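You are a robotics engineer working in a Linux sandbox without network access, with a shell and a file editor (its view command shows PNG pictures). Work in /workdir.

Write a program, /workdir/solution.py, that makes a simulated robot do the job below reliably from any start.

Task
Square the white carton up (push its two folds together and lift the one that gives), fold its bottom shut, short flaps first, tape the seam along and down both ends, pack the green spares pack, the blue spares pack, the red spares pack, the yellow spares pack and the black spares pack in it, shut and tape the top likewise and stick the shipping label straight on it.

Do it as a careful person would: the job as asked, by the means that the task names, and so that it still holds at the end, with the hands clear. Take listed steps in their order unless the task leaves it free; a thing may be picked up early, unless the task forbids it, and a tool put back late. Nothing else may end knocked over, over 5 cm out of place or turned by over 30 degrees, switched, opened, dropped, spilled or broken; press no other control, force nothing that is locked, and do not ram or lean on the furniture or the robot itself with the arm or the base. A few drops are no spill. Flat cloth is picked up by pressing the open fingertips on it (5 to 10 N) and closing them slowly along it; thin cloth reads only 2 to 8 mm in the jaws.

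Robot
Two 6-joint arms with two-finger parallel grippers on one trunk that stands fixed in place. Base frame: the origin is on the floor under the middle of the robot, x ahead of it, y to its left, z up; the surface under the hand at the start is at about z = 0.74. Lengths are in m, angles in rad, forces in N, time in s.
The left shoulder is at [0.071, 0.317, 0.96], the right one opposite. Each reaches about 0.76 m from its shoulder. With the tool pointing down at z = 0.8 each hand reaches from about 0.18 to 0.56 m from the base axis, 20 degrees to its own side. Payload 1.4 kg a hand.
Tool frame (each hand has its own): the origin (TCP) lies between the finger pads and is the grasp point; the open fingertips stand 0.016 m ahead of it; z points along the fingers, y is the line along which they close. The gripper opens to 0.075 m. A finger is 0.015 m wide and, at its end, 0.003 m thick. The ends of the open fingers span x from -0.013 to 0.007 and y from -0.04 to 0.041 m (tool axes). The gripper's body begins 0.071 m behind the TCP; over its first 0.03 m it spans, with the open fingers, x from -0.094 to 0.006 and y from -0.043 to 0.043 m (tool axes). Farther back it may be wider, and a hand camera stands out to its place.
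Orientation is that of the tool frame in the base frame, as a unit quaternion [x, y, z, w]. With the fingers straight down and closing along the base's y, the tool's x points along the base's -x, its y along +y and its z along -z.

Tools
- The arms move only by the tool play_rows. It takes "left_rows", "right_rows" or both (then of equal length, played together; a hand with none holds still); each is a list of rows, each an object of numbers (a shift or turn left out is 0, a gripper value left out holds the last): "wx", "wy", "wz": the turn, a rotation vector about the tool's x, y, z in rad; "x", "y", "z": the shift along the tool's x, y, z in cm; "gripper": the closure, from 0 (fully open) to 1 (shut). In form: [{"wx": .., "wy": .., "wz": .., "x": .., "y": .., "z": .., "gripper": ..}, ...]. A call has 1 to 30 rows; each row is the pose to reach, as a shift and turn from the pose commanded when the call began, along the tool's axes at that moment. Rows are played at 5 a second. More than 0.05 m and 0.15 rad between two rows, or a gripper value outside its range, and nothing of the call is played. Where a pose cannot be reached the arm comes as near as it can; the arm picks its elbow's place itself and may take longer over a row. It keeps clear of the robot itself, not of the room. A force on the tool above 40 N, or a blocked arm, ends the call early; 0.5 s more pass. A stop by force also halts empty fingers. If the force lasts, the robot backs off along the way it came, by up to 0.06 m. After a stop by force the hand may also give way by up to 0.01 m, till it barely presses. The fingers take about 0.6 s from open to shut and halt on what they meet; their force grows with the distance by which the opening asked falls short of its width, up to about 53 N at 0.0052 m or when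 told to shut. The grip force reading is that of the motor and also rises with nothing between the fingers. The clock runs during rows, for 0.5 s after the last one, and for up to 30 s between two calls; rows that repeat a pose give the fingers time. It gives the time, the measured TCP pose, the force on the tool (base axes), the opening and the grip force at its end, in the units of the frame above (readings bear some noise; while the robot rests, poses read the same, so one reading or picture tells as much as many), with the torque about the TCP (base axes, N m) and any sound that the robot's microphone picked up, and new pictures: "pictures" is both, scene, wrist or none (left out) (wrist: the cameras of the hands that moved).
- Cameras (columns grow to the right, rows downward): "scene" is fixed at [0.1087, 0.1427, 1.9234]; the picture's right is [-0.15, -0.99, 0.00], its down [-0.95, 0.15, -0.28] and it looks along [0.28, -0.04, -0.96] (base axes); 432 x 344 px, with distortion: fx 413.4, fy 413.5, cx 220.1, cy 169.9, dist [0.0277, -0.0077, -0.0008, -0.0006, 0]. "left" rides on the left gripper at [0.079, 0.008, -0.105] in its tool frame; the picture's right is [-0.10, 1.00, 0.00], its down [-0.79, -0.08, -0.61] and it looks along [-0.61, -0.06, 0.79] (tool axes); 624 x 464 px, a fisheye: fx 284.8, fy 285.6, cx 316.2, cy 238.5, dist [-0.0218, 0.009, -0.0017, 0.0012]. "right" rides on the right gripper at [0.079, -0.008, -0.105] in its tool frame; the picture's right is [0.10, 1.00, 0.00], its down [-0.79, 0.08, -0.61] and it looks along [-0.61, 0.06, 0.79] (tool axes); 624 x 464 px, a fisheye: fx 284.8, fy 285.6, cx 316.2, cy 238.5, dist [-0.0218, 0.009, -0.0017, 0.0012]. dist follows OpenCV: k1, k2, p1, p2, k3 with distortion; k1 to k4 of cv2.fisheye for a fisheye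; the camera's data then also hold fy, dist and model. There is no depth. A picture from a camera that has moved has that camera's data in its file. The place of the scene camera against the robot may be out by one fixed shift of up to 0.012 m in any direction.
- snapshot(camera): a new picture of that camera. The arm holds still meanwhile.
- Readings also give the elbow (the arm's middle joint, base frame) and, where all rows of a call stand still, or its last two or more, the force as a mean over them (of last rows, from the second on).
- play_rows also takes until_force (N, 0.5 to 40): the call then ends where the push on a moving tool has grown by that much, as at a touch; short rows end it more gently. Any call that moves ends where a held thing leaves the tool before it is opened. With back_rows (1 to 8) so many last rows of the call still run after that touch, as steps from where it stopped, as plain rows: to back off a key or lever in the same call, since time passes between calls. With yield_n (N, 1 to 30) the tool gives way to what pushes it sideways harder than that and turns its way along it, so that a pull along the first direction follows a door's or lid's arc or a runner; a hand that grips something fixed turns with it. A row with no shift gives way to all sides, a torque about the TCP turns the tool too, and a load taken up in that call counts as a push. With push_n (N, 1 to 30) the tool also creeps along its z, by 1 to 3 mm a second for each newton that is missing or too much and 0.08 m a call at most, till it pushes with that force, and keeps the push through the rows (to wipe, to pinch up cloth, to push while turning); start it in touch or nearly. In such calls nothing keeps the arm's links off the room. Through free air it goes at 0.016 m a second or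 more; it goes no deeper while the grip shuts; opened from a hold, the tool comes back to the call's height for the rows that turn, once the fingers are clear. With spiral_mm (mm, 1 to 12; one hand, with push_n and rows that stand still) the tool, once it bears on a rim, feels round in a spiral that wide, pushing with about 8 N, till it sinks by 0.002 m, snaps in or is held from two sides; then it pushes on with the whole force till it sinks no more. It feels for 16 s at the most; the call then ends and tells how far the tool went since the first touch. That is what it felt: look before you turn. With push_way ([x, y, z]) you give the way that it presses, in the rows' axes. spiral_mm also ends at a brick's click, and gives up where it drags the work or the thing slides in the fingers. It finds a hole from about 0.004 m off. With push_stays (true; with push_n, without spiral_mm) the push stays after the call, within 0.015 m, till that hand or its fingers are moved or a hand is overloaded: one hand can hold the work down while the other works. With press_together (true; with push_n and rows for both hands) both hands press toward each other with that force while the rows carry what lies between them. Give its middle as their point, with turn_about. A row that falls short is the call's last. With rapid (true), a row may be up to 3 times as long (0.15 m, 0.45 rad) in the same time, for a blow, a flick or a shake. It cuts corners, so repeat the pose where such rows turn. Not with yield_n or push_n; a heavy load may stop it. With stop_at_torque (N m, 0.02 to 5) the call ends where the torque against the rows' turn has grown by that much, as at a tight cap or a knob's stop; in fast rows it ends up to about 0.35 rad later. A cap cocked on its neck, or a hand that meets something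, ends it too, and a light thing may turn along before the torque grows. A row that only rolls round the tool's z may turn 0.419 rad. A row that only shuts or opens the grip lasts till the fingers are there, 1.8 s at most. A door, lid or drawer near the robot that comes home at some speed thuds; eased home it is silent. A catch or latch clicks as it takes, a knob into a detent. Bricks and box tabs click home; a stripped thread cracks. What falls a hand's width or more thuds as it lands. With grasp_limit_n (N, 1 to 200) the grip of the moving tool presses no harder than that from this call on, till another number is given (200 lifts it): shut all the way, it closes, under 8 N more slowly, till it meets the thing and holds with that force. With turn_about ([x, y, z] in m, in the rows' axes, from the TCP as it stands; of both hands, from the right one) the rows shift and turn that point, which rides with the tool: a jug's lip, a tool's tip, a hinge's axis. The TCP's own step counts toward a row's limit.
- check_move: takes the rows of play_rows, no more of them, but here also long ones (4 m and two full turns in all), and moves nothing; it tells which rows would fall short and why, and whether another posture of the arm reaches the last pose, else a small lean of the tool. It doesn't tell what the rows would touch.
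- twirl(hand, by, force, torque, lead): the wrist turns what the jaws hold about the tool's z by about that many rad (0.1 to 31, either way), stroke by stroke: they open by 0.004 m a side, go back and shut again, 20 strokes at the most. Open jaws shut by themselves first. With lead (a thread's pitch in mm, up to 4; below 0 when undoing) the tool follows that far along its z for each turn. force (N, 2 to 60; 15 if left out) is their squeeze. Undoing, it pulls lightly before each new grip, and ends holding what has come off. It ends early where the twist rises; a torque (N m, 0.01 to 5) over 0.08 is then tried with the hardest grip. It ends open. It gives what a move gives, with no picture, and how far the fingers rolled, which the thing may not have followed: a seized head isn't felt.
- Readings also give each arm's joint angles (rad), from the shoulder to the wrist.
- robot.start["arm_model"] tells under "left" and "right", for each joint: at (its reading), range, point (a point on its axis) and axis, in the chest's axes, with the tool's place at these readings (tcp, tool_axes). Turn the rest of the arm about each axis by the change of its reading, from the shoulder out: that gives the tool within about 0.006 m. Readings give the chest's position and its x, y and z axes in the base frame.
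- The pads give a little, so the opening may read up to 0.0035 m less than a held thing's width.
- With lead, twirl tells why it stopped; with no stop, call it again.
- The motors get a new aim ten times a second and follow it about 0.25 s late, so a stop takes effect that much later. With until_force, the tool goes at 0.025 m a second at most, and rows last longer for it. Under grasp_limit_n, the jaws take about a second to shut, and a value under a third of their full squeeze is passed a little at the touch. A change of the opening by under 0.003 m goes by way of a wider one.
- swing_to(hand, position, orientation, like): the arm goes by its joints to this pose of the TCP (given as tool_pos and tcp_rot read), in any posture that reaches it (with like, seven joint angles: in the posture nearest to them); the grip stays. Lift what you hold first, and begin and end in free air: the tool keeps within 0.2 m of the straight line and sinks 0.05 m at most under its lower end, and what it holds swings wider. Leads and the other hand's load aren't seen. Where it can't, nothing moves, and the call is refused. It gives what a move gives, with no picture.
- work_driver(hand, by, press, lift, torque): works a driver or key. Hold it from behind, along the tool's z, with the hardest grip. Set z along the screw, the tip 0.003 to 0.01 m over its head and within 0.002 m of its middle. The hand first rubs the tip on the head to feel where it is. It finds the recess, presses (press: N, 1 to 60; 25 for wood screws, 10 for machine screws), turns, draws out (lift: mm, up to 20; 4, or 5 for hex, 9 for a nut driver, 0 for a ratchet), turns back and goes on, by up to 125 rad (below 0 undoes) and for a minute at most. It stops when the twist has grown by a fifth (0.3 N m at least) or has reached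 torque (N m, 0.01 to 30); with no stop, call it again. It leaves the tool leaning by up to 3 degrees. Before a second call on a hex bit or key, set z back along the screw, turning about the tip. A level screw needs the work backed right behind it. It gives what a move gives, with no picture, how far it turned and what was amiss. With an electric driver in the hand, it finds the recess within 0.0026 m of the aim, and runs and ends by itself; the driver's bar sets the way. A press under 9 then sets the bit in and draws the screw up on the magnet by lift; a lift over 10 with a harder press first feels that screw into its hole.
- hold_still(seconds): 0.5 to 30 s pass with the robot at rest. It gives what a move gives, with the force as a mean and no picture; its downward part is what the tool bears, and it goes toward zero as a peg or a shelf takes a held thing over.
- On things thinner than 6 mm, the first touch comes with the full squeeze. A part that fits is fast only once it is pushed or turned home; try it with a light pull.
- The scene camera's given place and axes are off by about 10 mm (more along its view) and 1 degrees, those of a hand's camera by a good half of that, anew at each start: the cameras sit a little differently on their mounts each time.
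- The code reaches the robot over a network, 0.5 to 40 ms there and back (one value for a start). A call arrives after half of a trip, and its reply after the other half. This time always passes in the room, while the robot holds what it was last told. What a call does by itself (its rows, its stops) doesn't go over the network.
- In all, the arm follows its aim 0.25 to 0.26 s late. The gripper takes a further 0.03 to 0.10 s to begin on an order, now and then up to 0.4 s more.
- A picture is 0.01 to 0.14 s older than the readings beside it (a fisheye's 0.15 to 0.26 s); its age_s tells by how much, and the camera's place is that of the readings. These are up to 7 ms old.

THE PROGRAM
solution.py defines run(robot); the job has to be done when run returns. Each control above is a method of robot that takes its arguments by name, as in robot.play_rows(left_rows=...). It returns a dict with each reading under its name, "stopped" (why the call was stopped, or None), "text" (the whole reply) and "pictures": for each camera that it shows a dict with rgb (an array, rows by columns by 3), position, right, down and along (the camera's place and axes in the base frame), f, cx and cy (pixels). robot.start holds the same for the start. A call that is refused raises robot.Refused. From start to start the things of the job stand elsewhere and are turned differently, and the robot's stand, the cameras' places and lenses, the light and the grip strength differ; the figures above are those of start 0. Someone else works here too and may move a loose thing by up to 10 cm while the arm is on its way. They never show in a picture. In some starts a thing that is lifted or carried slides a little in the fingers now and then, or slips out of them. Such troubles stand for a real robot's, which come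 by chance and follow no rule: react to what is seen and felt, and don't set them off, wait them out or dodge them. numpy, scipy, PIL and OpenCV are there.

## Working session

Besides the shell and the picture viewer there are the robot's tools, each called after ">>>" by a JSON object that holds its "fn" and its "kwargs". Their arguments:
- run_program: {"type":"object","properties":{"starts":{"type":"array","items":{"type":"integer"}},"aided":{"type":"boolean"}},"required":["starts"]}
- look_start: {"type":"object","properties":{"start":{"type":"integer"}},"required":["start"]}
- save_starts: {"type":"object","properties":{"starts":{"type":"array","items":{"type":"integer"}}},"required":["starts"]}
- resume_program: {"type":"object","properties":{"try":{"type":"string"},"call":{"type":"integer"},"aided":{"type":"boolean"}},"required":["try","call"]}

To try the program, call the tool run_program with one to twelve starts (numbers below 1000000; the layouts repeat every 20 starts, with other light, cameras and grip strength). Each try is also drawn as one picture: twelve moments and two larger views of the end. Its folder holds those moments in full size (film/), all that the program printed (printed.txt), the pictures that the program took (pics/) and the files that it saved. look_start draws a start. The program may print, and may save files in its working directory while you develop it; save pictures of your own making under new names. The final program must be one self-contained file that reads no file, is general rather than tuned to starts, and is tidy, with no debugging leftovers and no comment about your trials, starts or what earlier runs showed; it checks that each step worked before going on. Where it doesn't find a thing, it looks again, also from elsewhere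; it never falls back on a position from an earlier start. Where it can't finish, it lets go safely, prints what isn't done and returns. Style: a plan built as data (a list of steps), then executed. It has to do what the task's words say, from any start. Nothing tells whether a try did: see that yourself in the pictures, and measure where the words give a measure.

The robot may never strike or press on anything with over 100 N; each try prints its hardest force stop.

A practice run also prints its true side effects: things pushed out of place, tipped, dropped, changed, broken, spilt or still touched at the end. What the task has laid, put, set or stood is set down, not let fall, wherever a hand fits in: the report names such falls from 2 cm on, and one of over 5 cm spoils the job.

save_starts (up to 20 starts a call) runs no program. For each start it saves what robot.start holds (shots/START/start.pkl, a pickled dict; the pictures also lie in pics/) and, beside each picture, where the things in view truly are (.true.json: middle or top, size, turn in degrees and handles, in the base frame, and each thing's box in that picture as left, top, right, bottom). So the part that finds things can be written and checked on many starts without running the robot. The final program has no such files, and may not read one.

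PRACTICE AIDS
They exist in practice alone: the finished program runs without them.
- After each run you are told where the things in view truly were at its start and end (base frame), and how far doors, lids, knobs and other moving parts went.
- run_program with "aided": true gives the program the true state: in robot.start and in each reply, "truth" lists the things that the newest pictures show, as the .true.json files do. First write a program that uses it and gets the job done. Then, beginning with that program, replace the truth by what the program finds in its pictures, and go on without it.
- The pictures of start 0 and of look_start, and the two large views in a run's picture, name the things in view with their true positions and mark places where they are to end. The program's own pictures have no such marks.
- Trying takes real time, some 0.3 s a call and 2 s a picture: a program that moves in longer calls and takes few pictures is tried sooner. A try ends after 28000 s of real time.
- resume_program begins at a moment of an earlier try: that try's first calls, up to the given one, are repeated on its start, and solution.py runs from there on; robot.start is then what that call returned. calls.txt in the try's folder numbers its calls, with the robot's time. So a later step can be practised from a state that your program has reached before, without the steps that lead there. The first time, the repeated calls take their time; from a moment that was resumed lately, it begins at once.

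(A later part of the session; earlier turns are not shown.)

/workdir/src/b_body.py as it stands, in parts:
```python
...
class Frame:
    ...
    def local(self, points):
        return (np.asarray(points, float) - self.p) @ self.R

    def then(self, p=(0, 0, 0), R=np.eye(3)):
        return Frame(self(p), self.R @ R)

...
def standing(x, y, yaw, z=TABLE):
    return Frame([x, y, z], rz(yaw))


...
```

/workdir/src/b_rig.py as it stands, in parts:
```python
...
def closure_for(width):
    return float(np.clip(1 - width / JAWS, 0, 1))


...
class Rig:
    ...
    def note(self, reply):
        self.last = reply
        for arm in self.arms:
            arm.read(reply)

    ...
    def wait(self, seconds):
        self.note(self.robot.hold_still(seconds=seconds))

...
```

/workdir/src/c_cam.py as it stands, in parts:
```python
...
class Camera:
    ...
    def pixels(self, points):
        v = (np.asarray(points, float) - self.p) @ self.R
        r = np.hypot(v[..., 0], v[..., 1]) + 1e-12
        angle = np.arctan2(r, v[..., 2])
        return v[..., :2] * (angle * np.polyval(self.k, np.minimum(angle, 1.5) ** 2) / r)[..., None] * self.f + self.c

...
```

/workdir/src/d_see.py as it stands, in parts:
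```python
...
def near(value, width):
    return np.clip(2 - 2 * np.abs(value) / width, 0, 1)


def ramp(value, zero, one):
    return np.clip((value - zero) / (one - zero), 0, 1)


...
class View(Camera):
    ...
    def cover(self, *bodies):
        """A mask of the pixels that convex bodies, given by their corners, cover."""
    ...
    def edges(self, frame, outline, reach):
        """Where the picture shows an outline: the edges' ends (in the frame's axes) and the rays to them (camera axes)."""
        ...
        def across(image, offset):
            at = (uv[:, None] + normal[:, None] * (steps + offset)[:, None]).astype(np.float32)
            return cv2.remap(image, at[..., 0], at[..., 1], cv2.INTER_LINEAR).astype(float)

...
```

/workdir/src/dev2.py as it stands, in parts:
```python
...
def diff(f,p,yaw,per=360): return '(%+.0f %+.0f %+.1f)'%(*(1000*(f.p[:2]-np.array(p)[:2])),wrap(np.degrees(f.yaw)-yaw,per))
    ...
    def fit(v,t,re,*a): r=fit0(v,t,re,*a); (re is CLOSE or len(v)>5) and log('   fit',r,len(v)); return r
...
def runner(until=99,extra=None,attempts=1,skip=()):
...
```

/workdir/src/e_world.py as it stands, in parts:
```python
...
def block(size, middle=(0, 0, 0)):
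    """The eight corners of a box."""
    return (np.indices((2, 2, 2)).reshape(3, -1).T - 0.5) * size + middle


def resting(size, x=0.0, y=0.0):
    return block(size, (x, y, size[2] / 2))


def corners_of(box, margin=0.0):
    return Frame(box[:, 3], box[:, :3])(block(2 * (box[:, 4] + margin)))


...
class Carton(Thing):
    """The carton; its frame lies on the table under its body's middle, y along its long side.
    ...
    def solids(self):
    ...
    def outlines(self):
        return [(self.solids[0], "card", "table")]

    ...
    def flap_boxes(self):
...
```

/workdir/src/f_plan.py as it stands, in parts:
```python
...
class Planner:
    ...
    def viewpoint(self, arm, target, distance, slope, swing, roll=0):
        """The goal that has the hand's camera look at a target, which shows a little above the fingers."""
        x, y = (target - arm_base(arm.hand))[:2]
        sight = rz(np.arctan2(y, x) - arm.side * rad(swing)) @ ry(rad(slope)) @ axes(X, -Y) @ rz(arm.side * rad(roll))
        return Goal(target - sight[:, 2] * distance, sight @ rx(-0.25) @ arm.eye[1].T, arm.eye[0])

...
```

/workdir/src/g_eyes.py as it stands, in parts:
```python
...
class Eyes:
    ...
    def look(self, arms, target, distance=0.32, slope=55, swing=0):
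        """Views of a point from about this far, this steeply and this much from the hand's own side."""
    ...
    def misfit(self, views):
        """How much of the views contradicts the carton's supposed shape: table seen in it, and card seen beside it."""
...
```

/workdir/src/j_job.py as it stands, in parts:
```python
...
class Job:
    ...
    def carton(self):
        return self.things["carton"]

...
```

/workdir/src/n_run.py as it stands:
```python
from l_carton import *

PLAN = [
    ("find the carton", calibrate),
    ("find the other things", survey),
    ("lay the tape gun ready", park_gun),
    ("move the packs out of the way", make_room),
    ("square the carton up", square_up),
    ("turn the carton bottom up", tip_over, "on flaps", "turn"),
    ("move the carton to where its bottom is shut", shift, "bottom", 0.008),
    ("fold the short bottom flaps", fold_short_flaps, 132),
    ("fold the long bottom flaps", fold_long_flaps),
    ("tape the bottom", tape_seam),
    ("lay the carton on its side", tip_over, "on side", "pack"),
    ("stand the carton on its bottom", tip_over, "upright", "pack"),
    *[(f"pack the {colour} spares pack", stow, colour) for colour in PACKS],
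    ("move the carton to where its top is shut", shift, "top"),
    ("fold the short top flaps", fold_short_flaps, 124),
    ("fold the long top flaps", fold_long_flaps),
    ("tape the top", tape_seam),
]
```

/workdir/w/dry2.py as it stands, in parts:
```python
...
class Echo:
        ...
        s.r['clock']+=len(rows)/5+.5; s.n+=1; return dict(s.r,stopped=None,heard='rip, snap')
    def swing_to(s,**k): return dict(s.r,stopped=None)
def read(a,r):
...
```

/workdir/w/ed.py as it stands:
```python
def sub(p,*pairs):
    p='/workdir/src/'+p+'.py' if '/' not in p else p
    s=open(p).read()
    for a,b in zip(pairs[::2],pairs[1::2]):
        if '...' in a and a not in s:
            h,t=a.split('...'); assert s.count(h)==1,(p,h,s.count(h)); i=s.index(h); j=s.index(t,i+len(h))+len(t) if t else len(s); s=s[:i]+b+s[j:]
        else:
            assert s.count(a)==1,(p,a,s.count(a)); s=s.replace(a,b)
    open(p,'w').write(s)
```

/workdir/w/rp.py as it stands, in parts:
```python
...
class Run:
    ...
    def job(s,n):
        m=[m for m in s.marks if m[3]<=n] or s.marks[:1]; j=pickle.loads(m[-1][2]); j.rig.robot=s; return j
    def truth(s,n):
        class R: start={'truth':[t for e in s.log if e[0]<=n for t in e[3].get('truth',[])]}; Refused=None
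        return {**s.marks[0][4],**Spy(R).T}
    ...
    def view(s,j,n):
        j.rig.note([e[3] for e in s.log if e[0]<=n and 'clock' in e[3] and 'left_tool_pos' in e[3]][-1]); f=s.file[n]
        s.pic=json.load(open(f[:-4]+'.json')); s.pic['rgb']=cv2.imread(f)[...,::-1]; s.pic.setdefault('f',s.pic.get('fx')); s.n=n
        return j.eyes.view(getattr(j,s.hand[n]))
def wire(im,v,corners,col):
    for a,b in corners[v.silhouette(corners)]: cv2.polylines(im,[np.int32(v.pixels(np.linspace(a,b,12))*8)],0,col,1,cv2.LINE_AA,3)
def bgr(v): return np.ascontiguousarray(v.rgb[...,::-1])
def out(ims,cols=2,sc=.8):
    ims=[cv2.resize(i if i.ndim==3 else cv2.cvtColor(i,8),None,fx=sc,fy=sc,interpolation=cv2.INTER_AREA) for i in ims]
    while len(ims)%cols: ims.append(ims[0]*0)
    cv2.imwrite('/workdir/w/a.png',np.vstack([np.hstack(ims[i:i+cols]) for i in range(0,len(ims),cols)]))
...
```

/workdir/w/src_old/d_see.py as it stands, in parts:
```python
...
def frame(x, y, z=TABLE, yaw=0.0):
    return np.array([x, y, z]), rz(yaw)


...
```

View /workdir/w/a.png

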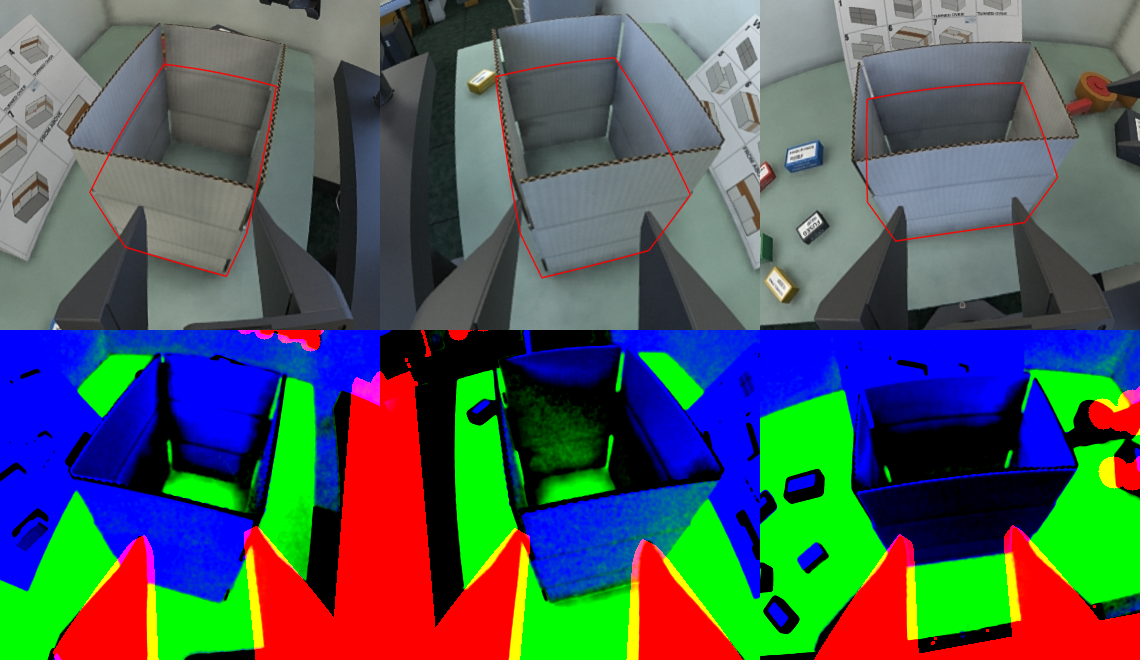

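```bash
cd /workdir/w; python3 - <<'E'
from ed import sub
sub('d_see',
'''        maps["table"] = near(green - 0.015, 0.09) * near(warm, 0.2) * near(light + 0.15, 0.8)
''','''        maps["table"] = ramp(green, -0.06, -0.02) * ramp(green, 0.105, 0.06) * near(warm, 0.2) * near(light + 0.2, 0.9)
        maps["wall"] = ramp(green, -0.02, -0.055) * ramp(green, -0.2, -0.16) * near(warm, 0.5) * ramp(light, -0.85, -0.6)
''',
'''        score = np.minimum(sum(...) / 765
''','''        inner, outer = (np.array([sum(across(self.maps[look], side * k) for k in (2.5, 3.5, 5)) / 765 for look in (inside, outside)]) for side in (-1, 1))
        contrast = (inner[0] - outer[0] + outer[1] - inner[1]) / 2
''',
'''(score > 0.45) * score * np.sqrt''','''(np.minimum(inner[0], outer[1]) > 0.45) * (contrast - 0.25) * np.sqrt''')
sub('e_world','''        return [(self.solids[0], "card", "table")]
''','''        return [(np.vstack(self.solids + self.raised()), "card" if self.stance == "flat" else "wall", "table")]
''','''    def boxes(self):
        if not self.hollow''','''    def raised(self):
        """The corners of the flaps that stand straight up."""
        return [corners_of(box) for box, angle in zip(self.flap_boxes(), self.flaps.values()) if angle == 0]

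    def boxes(self):
        if not self.hollow''')
sub('g_eyes','''            inside = view.cover(carton.frame(carton.solids[0])) & view.clear
''','''            inside = view.cover(carton.frame(carton.solids[0])) & view.clear
            if carton.raised():
                inside &= ~view.cover(np.vstack(carton.raised()))
''','''(view.maps["card"] > 127))
            area''','''(view.maps["wall"] > 200))
            area''','''(view.maps["table"] > 127)''','''(view.maps["table"] > 200)''',
'''            for reaches in (WIDE, CLOSE):...if matches >= 15''','''            if fit(views, [carton], WIDE)[0] >= 15''')
sub('e_world','''np.vstack(self.solids + self.raised())''','''np.vstack(self.solids + [self.frame.local(flap) for flap in self.raised()])''')
E
cat > t.py <<'E'
from rp import *
R=Run('056_start30'); j=R.job(178); T=R.truth(184)
tr=standing(*T['inside']['top'][:2],rad(T['inside']['yaw']+90))
for ns in ([178,179],[183,184],[179],[175,176]):
    V=[R.view(j,n) for n in ns]; o=''
    for s in ((0,0,0),(.02,0,0),(0,.02,.1),(-.03,.03,0),(.03,-.03,-.2),(.06,0,0),(0,-.06,0)):
        C=j.things['carton']=Carton(tr.then([*s[:2],0],rz(s[2])),'on flaps'); m0=j.eyes.misfit(V)
        m=fit(V,[C],WIDE)[0]; o+=f' {m0:.2f}>{diff(C.frame,tr.p,np.degrees(tr.yaw))}{m:.0f},{j.eyes.misfit(V):.2f}'
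    print(ns,o)
E
python3 t.py
```

```text
[178, 179]  0.08>(+6 +2 +1.2)116,0.07 0.19>(+6 +2 +1.2)114,0.07 0.18>(+6 +2 +1.2)112,0.07 0.50>(+6 +2 +1.2)116,0.07 0.41>(+6 +2 +1.2)113,0.07 1.05>(+6 +2 +1.2)115,0.07 0.57>(+6 +2 +1.2)112,0.07
[183, 184]  0.17>(+12 -4 +0.6)140,0.06 0.03>(+12 -4 +0.6)140,0.06 0.23>(+12 -4 +0.6)140,0.06 0.66>(+12 -4 +0.6)141,0.06 0.49>(+12 -4 +0.6)140,0.06 0.54>(+12 -4 +0.6)140,0.06 0.76>(+12 -4 +0.6)141,0.06
[179]  0.08>(+8 +3 +0.2)83,0.03 0.10>(+8 +3 +0.1)85,0.03 0.02>(+8 +3 +0.2)83,0.03 0.39>(+8 +3 +0.2)83,0.03 0.44>(+8 +3 +0.1)86,0.03 0.77>(+8 +3 +0.2)82,0.03 1.03>(+8 +3 +0.2)83,0.03
[175, 176]  0.07>(+6 +3 +1.2)64,0.07 0.14>(+5 +3 +1.3)60,0.07 0.13>(+5 +3 +1.3)60,0.07 0.24>(+6 +3 +1.1)58,0.07 0.21>(+6 +3 +1.2)61,0.07 0.52>(-3 -5 -4.3)83,0.07 0.44>(+5 +3 +1.4)55,0.07
```

```bash
cd /workdir/w; grep "^==" ../runs/056_start30/trace.txt ../runs/055_start30/trace.txt | cut -c1-220 | tail -4; cat >> rp.py <<'E'
def showfit(j,V):
    ims=[]; C=j.carton
    filled=[corners_of(box,0.012) for name,thing in j.things.items() if name!='table' for box in thing.boxes()]
    tt=j.things["table"].frame(block([*(TABLE_SIZE - 0.08), 0], [*TABLE_SIZE / 2, 0]))
    for v in V:
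        im=bgr(v); o=C.outlines[0]
        ins=v.cover(C.frame(C.solids[0]))&v.clear
        if C.raised(): ins&=~v.cover(np.vstack(C.raised()))
        bes=v.cover(tt)&v.cover(C.frame(resting((0.5,0.7,0.3))))&~v.cover(*filled)&v.clear
        im[(ins&(v.maps['table']>200))>0]=(0,255,0); im[(bes&(v.maps['wall']>200))>0]=(255,0,255)
        wire(im,v,C.frame(o[0]),(0,0,255)); e,r=v.edges(C.frame,o,6)
        for u in v.pixels(v.p+r@v.R.T): cv2.circle(im,np.int32(u+.5).tolist(),1,(255,255,0),-1)
        ims.append(im)
    return ims
E
cat >> t.py <<'E'
V=[R.view(j,n) for n in (178,179,183,184)]; C=j.things['carton']=Carton(tr,'on flaps'); fit(V,[C],WIDE); print(diff(C.frame,tr.p,np.degrees(tr.yaw))); out([i[:330] for i in showfit(j,V)],2,1)
print({n:t['now'] for n,t in T.items() if 'now' in t})
E
python3 t.py | tail -2
```

```text
../runs/055_start30/trace.txt:== 0 find the carton  bbf=0 btf=0 bw=178 fbf=0 ftf=0 lbf=0 ltf=0 lw=2
../runs/055_start30/trace.txt:== 1 find the other things  lab(+3 +0 +0.6) gun(+5 +1 +0.2)gre(+5 -1 +0.8)blu(+2 -1 -1.0)red(+4 -1 -1.1)yel(+1 -3 +1.0)bla(+3 -2 +3.5) bbf=0 bw=178 fbf=0 lbf=0 ltf=0 lw=2 rtf=-0 rw=2
../runs/055_start30/trace.txt:== 2 lay the tape gun ready  lab(+3 +0 +0.6)gre(+5 -1 +0.8)blu(+2 -1 -1.0)red(+4 -1 -1.1)yel(+1 -3 +1.0)bla(+3 -2 +3.5) gun(+8 -3 +1.0) btf=0 bw=178 fbf=0 lbf=0 lw=2 rtf=-0 rw=2
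../runs/055_start30/trace.txt:== 3 move the packs out of the way  lab(+3 +0 +0.6)yel(+1 -3 +1.0) gun(+8 -3 +1.0)gre(-2 -1 +0.0)blu(-1 +1 +0.0)bla(-2 +3 -1.0)red(-2 -1 -1.0) bbf=0 btf=0 bw=178 ltf=0 lw=2 rbf=-0 rtf=-0 rw=
(+7 +1 +1.3)
{'left bottom flap': -0.0, 'left wall': 89.9, 'front bottom flap': 0.1, 'left top flap': -0.0, 'front top flap': 0.1, 'right wall': 89.9, 'right top flap': -0.0, 'right bottom flap': -0.0, 'back wall': 90.1, 'back top flap': 0.0, 'back bottom flap': 0.0}
```

View /workdir/w/a.png

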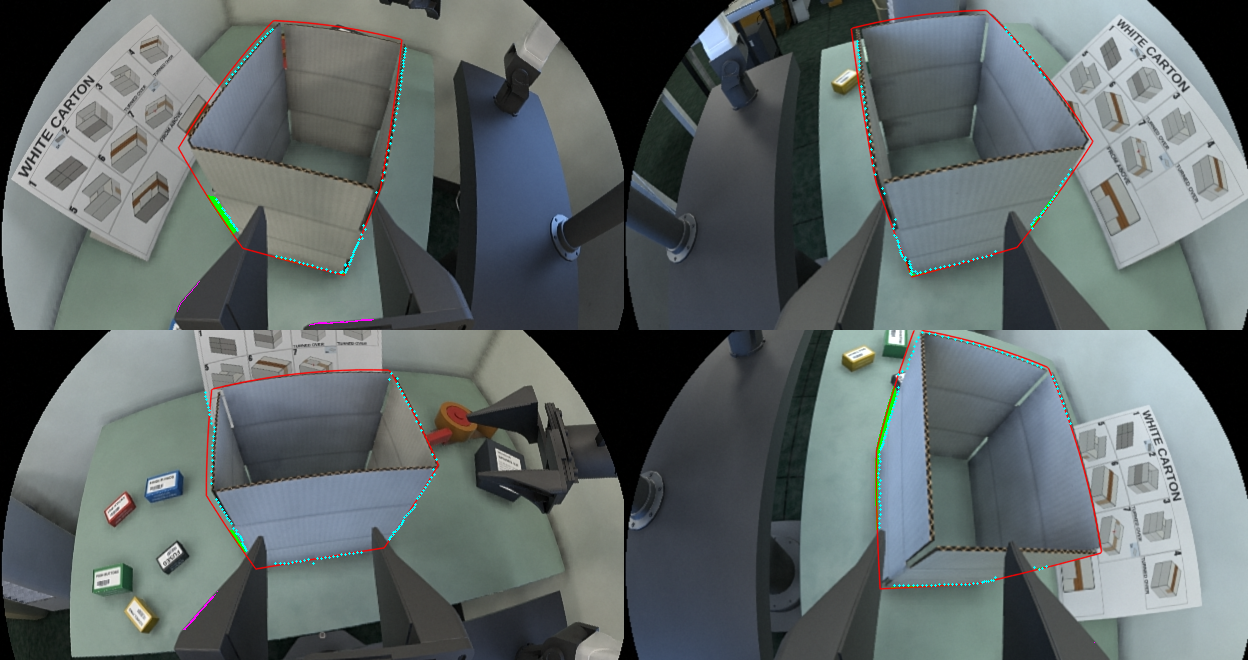

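```bash
cd /workdir/w; python3 - <<'E'
from rp import *
R=Run('056_start30'); T=R.truth(184); tr=standing(*T['inside']['top'][:2],rad(T['inside']['yaw']+90))
for n,t in T.items():
    if 'now' in t or n=='white carton': print(n,tr.local(t['centre']),t['size'],t.get('foot_top_z'))
E
```

```text
white carton [-0.087  0.     0.136] [0.24, 0.101, 0.004] [0.826, 0.927]Traceback (most recent call last):
  File "<stdin>", line 4, in <module>
KeyError: 'size'
```

```bash
cd /workdir/w; python3 - <<'E'
from ed import sub
sub('e_world','''        width, length = 2 * (HALF_WIDTH + SKIN)...    @property
    def outlines''','''        if self.stance == "flat":
            return [np.array([[x, y, z] for x in (-HALF_TUBE, HALF_TUBE) for y, z in FLAT_SECTION])]
        if self.stance in ("tube", "on side"):
            ends = -HALF_TUBE, HALF_TUBE if self.stance == "tube" else HALF_DEPTH + SKIN
            wall = rx(rad(90 - self.slant))[:, 2]
            return [np.array([[x, y, 0] + wall * (z + HALF_WIDTH + SKIN) for x in ends for z, y in SECTION])]
        return [np.array([[x, y, z] for x, y in SECTION for z in (0, self.top.p[2] - TABLE + SKIN)])]

    @property
    def outlines''','''FLAP_WAYS = {"far": X, "near": -X, "left": Y, "right": -Y}
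''','''FLAP_WAYS = {"far": X, "near": -X, "left": Y, "right": -Y}
FLAT_SECTION = [(LEFT_FOLD, 0), (LEFT_FOLD, 0.0078), (-0.05, 0.0137), (RIGHT_FOLD, 0.0137), (RIGHT_FOLD, 0.006), (-0.12, 0)]
SECTION = [(a * (HALF_WIDTH + notch), b * (HALF_LENGTH - notch)) for a, b, notch in product((1, -1), (1, -1), (SKIN, -SKIN))]
''','''(2 * SKIN, 2 * half, FLAP)''','''(2 * SKIN, 2 * half - 0.01, FLAP)''',
'''self.top.then(way * out, axes''','''self.top.then(way * out + UP * SHORT_HINGE * abs(way[1]), axes''')
sub('g_eyes','''            wrong += np.sum(inside...\n''','''            amiss = inside & (view.maps["table"] > 200) | beside & (view.maps["wall"] > 200)
            wrong += np.sum(cv2.erode(amiss, np.ones((5, 5))))
''','''        """A new picture by this hand, with the robot masked out."""
''','''        """A new picture by this hand, once it has come to rest, with the robot masked out."""
        self.rig.settle()
''','''        self.planner.go(goals, rest=2)''','''        self.planner.go(goals)''',
'''    def look(self, arms, target, distance=0.32, slope=55, swing=0):
        """Views of a point from about this far, this steeply and this much from the hand's own side."""''','''    def look(self, arms, target, distance=0.32, slope=55, swing=0, spread=0.0):
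        """Views of a point, or of one beside it for each hand, from about this far, this steeply and this much from the hand's own side."""''',
'''self.planner.viewpoint(arm, target, *option)''','''self.planner.viewpoint(arm, target + Y * arm.side * spread, *option)''',
'''((0.36, 50, 15), (0.42, 55, 35), (0.42, 60, -10))''','''((0.42, 55, 20), (0.46, 60, 45), (0.46, 65, -10))''',
'''supposed.frame(supposed.centre), distance, slope, swing)''','''supposed.frame(supposed.centre * [1, 1, 0]), distance, slope, swing, 0.05)''',
'''self.misfit(views) < 0.06''','''self.misfit(views) < 0.04''','''for arm in arms]) > 0.06''','''for arm in arms]) > 0.04''')
sub('b_rig','''        self.last = reply
''','''        self.last, self.settled = reply, False
''','''        self.note(self.robot.hold_still(seconds=seconds))
''','''        self.note(self.robot.hold_still(seconds=seconds))
        self.settled = True

    def settle(self):
        if not self.settled:
            self.wait(0.5)
''','''        self.robot = robot
''','''        self.robot, self.last, self.settled = robot, robot.start, True
''')
sub('j_job','''closure_for(thing.width + 0.024))}, rest=2)''','''closure_for(thing.width + 0.024))})''')
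sub('k_table','''job.go({arm: goal}, rest=2)''','''job.go({arm: goal})''')
sub('l_carton','''grip=0.72)}, rest=2)''','''grip=0.72)})''','''for arm in job.arms}, rest=2)
    job.eyes.confirm_carton''','''for arm in job.arms})
    job.eyes.confirm_carton''')
E
python3 t.py
```

```text
Traceback (most recent call last):
  File "/workdir/w/t.py", line 5, in <module>
    V=[R.view(j,n) for n in ns]; o=''
       ~~~~~~^^^^^
  File "/workdir/w/rp.py", line 19, in view
    return j.eyes.view(getattr(j,s.hand[n]))
           ~~~~~~~~~~~^^^^^^^^^^^^^^^^^^^^^^
  File "/workdir/src/g_eyes.py", line 19, in view
    self.rig.settle()
    ~~~~~~~~~~~~~~~^^
  File "/workdir/src/b_rig.py", line 184, in settle
    self.wait(0.5)
    ~~~~~~~~~^^^^^
  File "/workdir/src/b_rig.py", line 179, in wait
    self.note(self.robot.hold_still(seconds=seconds))
              ^^^^^^^^^^^^^^^^^^^^^
AttributeError: 'Run' object has no attribute 'hold_still'
```

```bash
cd /workdir/w; sed -i 's/s.n=n$/s.n=n; j.rig.settled=True/' rp.py; sed -i 's/    def swing_to(s,\*\*k): return dict(s.r,stopped=None)/&\n    def hold_still(s,seconds): s.r["clock"]+=seconds; return dict(s.r,stopped=None)/' dry2.py; python3 t.py
```

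```text
[178, 179]  0.01>(+6 -0 +1.5)125,0.00 0.03>(+6 -0 +1.5)127,0.00 0.07>(+6 -0 +1.5)124,0.00 0.26>(+6 -0 +1.5)126,0.00 0.21>(+6 -0 +1.5)122,0.00 0.69>(+6 -0 +1.5)126,0.00 0.39>(+6 -0 +1.5)123,0.00
[183, 184]  0.03>(+8 -4 -0.7)152,0.00 0.00>(+8 -4 -0.7)156,0.00 0.09>(+8 -4 -0.7)152,0.00 0.27>(+8 -4 -0.7)152,0.00 0.25>(+8 -4 -0.7)157,0.00 0.32>(+8 -4 -0.7)152,0.00 0.48>(+8 -4 -0.7)150,0.00
[179]  0.01>(+9 +2 +0.1)81,0.00 0.01>(+9 +2 +0.1)80,0.00 0.00>(+9 +2 +0.1)79,0.00 0.17>(+9 +2 +0.1)80,0.00 0.23>(+10 +2 +0.0)80,0.00 0.50>(+9 +2 +0.1)80,0.00 0.69>(+9 +2 +0.1)79,0.00
[175, 176]  0.01>(+4 -1 +1.8)68,0.01 0.05>(+4 -1 +1.8)69,0.01 0.06>(+4 -1 +1.7)72,0.01 0.14>(+4 -1 +1.8)69,0.01 0.13>(+4 -1 +1.8)65,0.01 0.40>(+4 -1 +1.8)67,0.01 0.33>(+4 -1 +1.8)72,0.01
(+6 -0 +1.4)
{'left bottom flap': -0.0, 'left wall': 89.9, 'front bottom flap': 0.1, 'left top flap': -0.0, 'front top flap': 0.1, 'right wall': 89.9, 'right top flap': -0.0, 'right bottom flap': -0.0, 'back wall': 90.1, 'back top flap': 0.0, 'back bottom flap': 0.0}
```

```bash
cd /workdir/w; grep -h -A2 "take:50" ../runs/055*/trace.txt | grep -v "^#\|^--" | paste - - | awk '{print $2,$3,$5}' | tr '\n' ';'; echo; for r in ../runs/055*; do sed -n '/^== 0/,/^== 1/p' $r/trace.txt | grep "search\|fit" | awk '{printf "%s ",$2}'; echo; done; python3 - <<'E'
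from ed import sub
sub('k_table','''SOUGHT = {...0.78)))}''','''SOUGHT = {"sheet": ("left", (0.48, -0.3), (0.9, 0.45)), "feeder": ("right", (0.22, -0.68), (0.82, -0.05)),
          "gun": ("right", (0.12, -0.58), (0.6, 0)), **dict.fromkeys(PACKS, ("left", (0.12, -0.1), (0.85, 0.78))),
          "table": ("right", (0.08, -0.78), (0.38, -0.35))}''','''        targets = list(product''','''        if name == "table":
            high = high[0], min(high[1], found["feeder"].frame.p[1] - 0.06, found["gun"].frame.p[1] - 0.12)
        targets = list(product''')
sub('l_carton','''129)]}, speed=0.06)
    job.rig.wait(CREASE_TIME)''','''129)]}, speed=0.06)
    job.rig.wait(CREASE_TIME + 4)''')
E
cat > ../solution.py <<'E'
import sys; sys.path.insert(0,'/workdir/src')
from dev2 import *
run=runner()
E
```

```text
0.84 red [30.];0.83 green [36.];0.86 blue [37.];0.79 black [30.];0.82 red [36.];0.82 red [26.];0.80 green [38.];0.80 black [30.];0.91 yellow [32.];0.52 blue [11.];
0.74 0.94 [848.] 0.89 [223.] 0.91 [410.] 0.56 [232.] 0.63 [326.] 0.79 [430.] 0.75 [103.] 0.60 [200.] 
0.71 0.96 [1043.] 0.84 [294.] 0.95 [407.] 0.67 [321.] 0.77 [248.] 0.81 [137.] 0.75 [109.] 0.63 [156.] 
0.74 0.90 [805.] 0.72 [203.] 0.93 [385.] 0.62 [308.] 0.76 [384.] 0.75 [356.] 0.81 [388.] 0.60 [136.] 
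```

>>> {"fn": "run_program", "kwargs": {"starts": [33,34], "aided": true}}

```text
start 33: the program ran to its end; ended at 168 s after 116 calls; force stops 1, the hardest at 44 N; side effects: ship carton right is still touched; ship carton back is still touched; ship carton left is still touched; picture: runs/058_start33/film.png
truly, at the start (base frame, m): white carton middle [0.348, 0.044, 0.742], turned -70.0 degrees; spares pack middle [0.398, 0.254, 0.76], turned 84.0 degrees; white carton inside top [0.306, 0.029, 0.828], turned -70.0 degrees; spares pack middle [0.274, 0.279, 0.756], turned -115.0 degrees; spares pack middle [0.511, 0.389, 0.753], turned 78.0 degrees; spares pack middle [0.374, 0.421, 0.755], turned 114.0 degrees; spares pack middle [0.534, 0.289, 0.752], turned 71.0 degrees; shipping label middle [0.424, -0.53, 0.815], turned -91.0 degrees; white carton front bottom flap middle [0.259, 0.012, 0.742], turned to 0.0 degrees (shut 90.0, open 0.0); white carton left bottom flap middle [0.251, 0.047, 0.749], turned to 0.0 degrees (shut 90.0, open 0.0); white carton back bottom flap middle [0.317, -0.148, 0.752], turned to 0.0 degrees (shut 90.0, open 0.0); white carton left wall middle [0.336, 0.077, 0.749], turned to 2.0 degrees (shut 90.0, open 0.0); white carton back wall middle [0.405, -0.116, 0.752], turned to 178.0 degrees (shut 90.0, open 0.0); white carton front top flap middle [0.436, 0.076, 0.742], turned to 0.0 degrees (shut 90.0, open 0.0); white carton left top flap middle [0.42, 0.108, 0.749], turned to 0.0 degrees (shut 90.0, open 0.0); white carton back top flap middle [0.494, -0.084, 0.752], turned to 0.0 degrees (shut 90.0, open 0.0)
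truly, at the end (base frame, m): white carton middle [0.377, 0.059, 0.793], turned -73.0 degrees; spares pack middle [0.302, 0.397, 0.76], turned 121.0 degrees; white carton inside top [0.323, 0.081, 0.871], turned -73.0 degrees; spares pack middle [0.274, 0.279, 0.756], turned -115.0 degrees; spares pack middle [0.528, 0.396, 0.753], turned 91.0 degrees; spares pack middle [0.374, 0.421, 0.755], turned 114.0 degrees; spares pack middle [0.534, 0.289, 0.752], turned 71.0 degrees; shipping label middle [0.424, -0.53, 0.815], turned -91.0 degrees; white carton right wall middle [0.432, -0.117, 0.883], turned to 2.0 degrees (shut 90.0, open 0.0); white carton left wall middle [0.367, 0.092, 0.784], turned to 2.0 degrees (shut 90.0, open 0.0); white carton back wall middle [0.421, -0.084, 0.874], turned to 178.0 degrees (shut 90.0, open 0.0); white carton right top flap middle [0.517, -0.09, 0.883], turned to -0.0 degrees (shut 90.0, open 0.0); white carton right bottom flap middle [0.346, -0.144, 0.883], turned to -0.0 degrees (shut 90.0, open 0.0); white carton left top flap middle [0.453, 0.119, 0.784], turned to 0.0 degrees (shut 90.0, open 0.0); white carton left bottom flap middle [0.281, 0.065, 0.784], turned to 0.0 degrees (shut 90.0, open 0.0); white carton back top flap middle [0.511, -0.056, 0.874], turned to 0.0 degrees (shut 90.0, open 0.0)
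truly, parts that move: white carton front bottom flap turns from 90 (shut) to 0 (open) degrees: 0 at the start, 0 to 0 on the way, 0 at the end; white carton left bottom flap turns from 90 (shut) to 0 (open) degrees: 0 at the start, 0 to 0 on the way, 0 at the end; white carton back bottom flap turns from 90 (shut) to 0 (open) degrees: 0 at the start, 0 to 0 on the way, 0 at the end; white carton left wall turns from 90 (shut) to 0 (open) degrees: 2 at the start, 2 to 2.1 on the way, 2 at the end; white carton back wall turns from 90 (shut) to 0 (open) degrees: 178 at the start, 178 to 178 on the way, 178 at the end; white carton front top flap turns from 90 (shut) to 0 (open) degrees: 0 at the start, 0 to 0 on the way, 0 at the end; white carton left top flap turns from 90 (shut) to 0 (open) degrees: 0 at the start, 0 to 0 on the way, 0 at the end; white carton back top flap turns from 90 (shut) to 0 (open) degrees: 0 at the start, 0 to 0 on the way, 0 at the end
0#55 1#70 2#81 3#102 
 ['square_up:23', 'squeeze:15', 'move:23', 'move:146', 'play:17', 'play:171', 'check_stop:122'] Trouble('the move was stopped: stopped in row 4 (right hand): the force on the tool passed its limit at 44 N (the readings are from after the stop); the commanded pose is now the measured one')
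t 167.8 real 115

start 34: the program ran to its end; ended at 311 s after 177 calls; force stops 0; side effects: none; picture: runs/058_start34/film.png
truly, at the start (base frame, m): white carton middle [0.401, 0.047, 0.742], turned -83.0 degrees; spares pack middle [0.748, 0.166, 0.76], turned 138.0 degrees; white carton inside top [0.357, 0.042, 0.828], turned -83.0 degrees; spares pack middle [0.435, 0.371, 0.756], turned 169.0 degrees; spares pack middle [0.497, 0.253, 0.753], turned -84.0 degrees; spares pack middle [0.663, 0.379, 0.755], turned -27.0 degrees; spares pack middle [0.674, 0.271, 0.752], turned 68.0 degrees; shipping label middle [0.682, -0.541, 0.815], turned -65.0 degrees; white carton back bottom flap middle [0.327, -0.132, 0.752], turned to 0.0 degrees (shut 90.0, open 0.0); white carton back wall middle [0.42, -0.121, 0.752], turned to 178.0 degrees (shut 90.0, open 0.0); white carton front bottom flap middle [0.308, 0.037, 0.742], turned to 0.0 degrees (shut 90.0, open 0.0); white carton left bottom flap middle [0.308, 0.072, 0.749], turned to 0.0 degrees (shut 90.0, open 0.0); white carton back top flap middle [0.514, -0.111, 0.752], turned to 0.0 degrees (shut 90.0, open 0.0); white carton left wall middle [0.397, 0.082, 0.749], turned to 2.0 degrees (shut 90.0, open 0.0); white carton front top flap middle [0.494, 0.058, 0.742], turned to 0.0 degrees (shut 90.0, open 0.0); white carton left top flap middle [0.486, 0.093, 0.749], turned to 0.0 degrees (shut 90.0, open 0.0)
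truly, at the end (base frame, m): white carton middle [0.401, 0.047, 0.742], turned -83.0 degrees; spares pack middle [0.748, 0.166, 0.76], turned 138.0 degrees; white carton inside top [0.357, 0.042, 0.828], turned -83.0 degrees; spares pack middle [0.429, 0.448, 0.756], turned 91.0 degrees; spares pack middle [0.559, 0.298, 0.753], turned -179.0 degrees; spares pack middle [0.527, 0.4, 0.755], turned -89.0 degrees; spares pack middle [0.405, 0.325, 0.752], turned 61.0 degrees; shipping label middle [0.682, -0.541, 0.815], turned -65.0 degrees; white carton left top flap middle [0.486, 0.093, 0.749], turned to 0.0 degrees (shut 90.0, open 0.0); white carton front top flap middle [0.494, 0.058, 0.742], turned to 0.0 degrees (shut 90.0, open 0.0); white carton left wall middle [0.397, 0.082, 0.749], turned to 2.0 degrees (shut 90.0, open 0.0); white carton right bottom flap middle [0.335, -0.167, 0.745], turned to -0.0 degrees (shut 90.0, open 0.0); white carton back bottom flap middle [0.327, -0.132, 0.752], turned to 0.0 degrees (shut 90.0, open 0.0); white carton left bottom flap middle [0.308, 0.072, 0.749], turned to 0.0 degrees (shut 90.0, open 0.0); white carton back wall middle [0.42, -0.121, 0.752], turned to 178.0 degrees (shut 90.0, open 0.0); white carton front bottom flap middle [0.308, 0.037, 0.742], turned to 0.0 degrees (shut 90.0, open 0.0)
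truly, parts that move: white carton back bottom flap turns from 90 (shut) to 0 (open) degrees: 0 at the start, 0 to 0 on the way, 0 at the end; white carton back wall turns from 90 (shut) to 0 (open) degrees: 178 at the start, 178 to 178 on the way, 178 at the end; white carton front bottom flap turns from 90 (shut) to 0 (open) degrees: 0 at the start, 0 to 0 on the way, 0 at the end; white carton left bottom flap turns from 90 (shut) to 0 (open) degrees: 0 at the start, 0 to 0 on the way, 0 at the end; white carton back top flap turns from 90 (shut) to 0 (open) degrees: 0 at the start, 0 to 0 on the way, 0 at the end; white carton left wall turns from 90 (shut) to 0 (open) degrees: 2 at the start, 2 to 2 on the way, 2 at the end; white carton front top flap turns from 90 (shut) to 0 (open) degrees: 0 at the start, 0 to 0 on the way, 0 at the end; white carton left top flap turns from 90 (shut) to 0 (open) degrees: 0 at the start, 0 to 0 on the way, 0 at the end
0#55 1#70 2#81 
 ['make_room:117'] Trouble('the packs cannot be got out of the way')
t 311.0 real 190
```

```bash
cd /workdir; sed -n '/^== 1/p;/^== 3/,$p' runs/058_start33/trace.txt | cut -c1-190; echo; sed -n '/^== 1/p' runs/058_start34/trace.txt; grep -c draw_near runs/058_start34/trace.txt; tail -12 runs/058_start34/trace.txt | cut -c1-150; cat w/exp_square.py | head -50
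```

```text
== 1 find the other things  lab(-7 -0 -0.1) gun(-3 +2 -0.8)gre(+7 +1 -1.3)blu(+5 +2 -0.1)red(+5 +2 -1.1)yel(+6 +6 -1.1)bla(+5 -1 +3.0) bbf=0 bw=178 fbf=0 ftf=0 lbf=0 ltf=0 lw=2
== 3 move the packs out of the way  lab(-7 -0 -0.1)blu(+5 +2 -0.1)yel(+6 +6 -1.1)bla(+5 -1 +3.0) gun(-4 -4 -1.0)gre(+3 +3 -1.0)red(+2 +4 -1.0) bbf=0 btf=0 bw=178 ftf=0 ltf=0 lw=2 rbf=-0
#103 t=152 square_up:8 L e[-5  1  0] F[ 1  0 -1] w0.0 m0.80 R e[-1 -3  0] F[-3  2  1] w20.9 m0.31  
   #106 misfit 0.000 flat [0.35  0.044] 19.1
#107 t=154 square_up:10 L e[-3  1  0] F[-1  1  2] w0.0 m0.77 R e[-1  0  0] F[-5  1  2] w20.9 m0.41  
#108 t=156 square_up:11 L e[2 0 0] F[-2  3  6] w0.0 m0.79 R e[-2  1 -1] F[ 5 -4 -4] w20.9 m0.51  
#109 t=157 squeeze:15 L e[ 6 -3  2] F[-7 14 -1] w0.0 m0.79 R e[-8  6  0] F[  7 -13  -2] w22.0 m0.49  
#110 t=158 squeeze:15 L e[ 8 -4  2] F[-6 18  4] w0.0 m0.79 R e[-7  5  0] F[  8 -15   0] w21.7 m0.46  
#111 t=159 squeeze:15 L e[ 8 -4  2] F[-7 15  4] w0.0 m0.79 R e[-5  3  0] F[  7 -15   1] w22.4 m0.43  
#112 t=161 squeeze:15 L e[6 0 0] F[-2 10  9] w0.0 m0.77 R e[ 0 -5 -3] F[  6 -16   4] w22.4 m0.40  
#113 t=163 squeeze:15 L e[3 5 0] F[-2 15 15] w0.0 m0.77 R e[ 14 -25 -13] F[ 11 -28  12] w23.9 m0.44  
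#114 t=164 squeeze:15 L e[-1 10 -3] F[ 0 16  6] w0.0 m0.77 R e[ 16 -29 -14] F[ 10 -28  11] w24.3 m0.46  
#115 t=167 squeeze:15 L e[-70  40  -4] F[-18  26  12] w0.0 m0.82 R e[ 20 -24 -12] F[  8 -25  12] w23.2 m0.57  
#116 t=168 squeeze:15 L e[0 0 0] F[1 6 4] w0.0 m0.77 R e[0 0 0] F[-2 -8  5] w24.3 m0.68  stopped in row 4 (right hand): the force on the tool passed its limit at 44 N (the readings are from 

== 1 find the other things  lab(-13 +6 +28.6) gun(-10 +5 -1.7)gre(-4 -8 -0.4)blu(+1 -2 -1.0)red(+2 -3 +0.2)yel(-0 -6 -0.1)bla(-1 -6 -4.0) bbf=0 btf=0 bw=178 fbf=0 ftf=0 lbf=0 ltf=0 lw=2
24
#165 t=283 draw_near:91 L e[ 1 -3  1] F[-1  1 -2] w14.7 m1.29  
#166 t=287 draw_near:94 L e[-2 -2 -3] F[ 5  2 -1] w14.7 m0.17  
   search 0.78 green
   fit [37.] 1
#170 t=296 draw_near:76 L e[-1  0  0] F[-1  1  1] w14.7 m0.22  
   search 0.85 green
   fit [37.] 1
#173 t=301 draw_near:90 L e[-1  2 -1] F[2 0 0] w14.7 m0.20  
#174 t=306 draw_near:91 L e[ 1 -3  1] F[ 0  0 -3] w14.7 m1.29  
#175 t=310 draw_near:94 L e[-2 -2 -3] F[ 4  1 -2] w14.7 m0.17  
   search 0.78 green
   fit [33.] 1
import sys; sys.path.insert(0,'/workdir/src')
from dev import *
@session
def run(S,g):
    L,R=g.arms
    def left(F,Q,tilt,d=0,h=0,f=(0,0,0),**k): return Goal(F+Q@[0,.004+d,.002+h],Q@rx(rad(-tilt))@DOWN,TIP,Q@f,**k)
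    def right(F,Q,a,tilt,f=(0,0,0),d=0,h=0,**k): return Goal(F+Q@[0,-.24-.17*np.cos(rad(a))-d,.004+.17*np.sin(rad(a))+h],Q@rx(rad(tilt))@DOWN,[0,-.002,.008],Q@f,**k)
    def rep(t): print(S.n,t,S.ang('wall'),S.T['back wall']['pivot'],'F',g.last['left_contact_force'],g.last['right_contact_force'],'e',((L.where()-L.goal.spot)*1000).round(0),((R.where(R.goal.point)-R.goal.spot)*1000).round(0))
    F=np.array([.42,.132,.74]); Q=rz(0); g.snap('scene')
    def state():
        g.snap('scene'); T=S.T['back wall']; a=180-T['now']; Q=rz(np.arctan2(-T['axis'][1],-T['axis'][0]))
        F=np.r_[T['pivot'][:2],.74]+Q@[0,.24+.17*np.cos(rad(a)),0]; return F,Q,a
    def release():
        F,Q,a=state()
        for a in[130,115,105,95,85,75,65]:
            g.move({R:right(F,Q,a,min(45,95-a/2),h=.02,d=.015)},speed=.05); print(a,S.T['right wall']['now'],end=' | ')
        g.move({R:R.goal.but([0,-.04,.02])}); rep('free')
    def over():
        F,Q,a=state()
        g.move({L:[left(F,Q,48,.03,.06),left(F,Q,48,.003)],R:[right(F,Q,a,45,d=.02,h=.02)]})
        g.move({R:[right(F,Q,b,45) for b in np.linspace(a,95,4)]+[right(F,Q,100,35,[0,2,-8])]},speed=.06)
        g.move({L:[L.goal.but([0,.05,.05]),L.goal.but([0,.2,.12])]})
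        g.move({R:[right(F,Q,a,85-a/2,[0,2,-8]) for a in(115,129)]},speed=.06); rep('over')
    S.hold_still(seconds=15); release()
    over(); release()
    over(); S.hold_still(seconds=30); release()
    over(); S.hold_still(seconds=30); S.hold_still(seconds=30); release()
    g.move({R:Goal([.33,-.3,.95],DOWN)}); g.snap('scene'); S.hold_still(seconds=20); rep('later')
```

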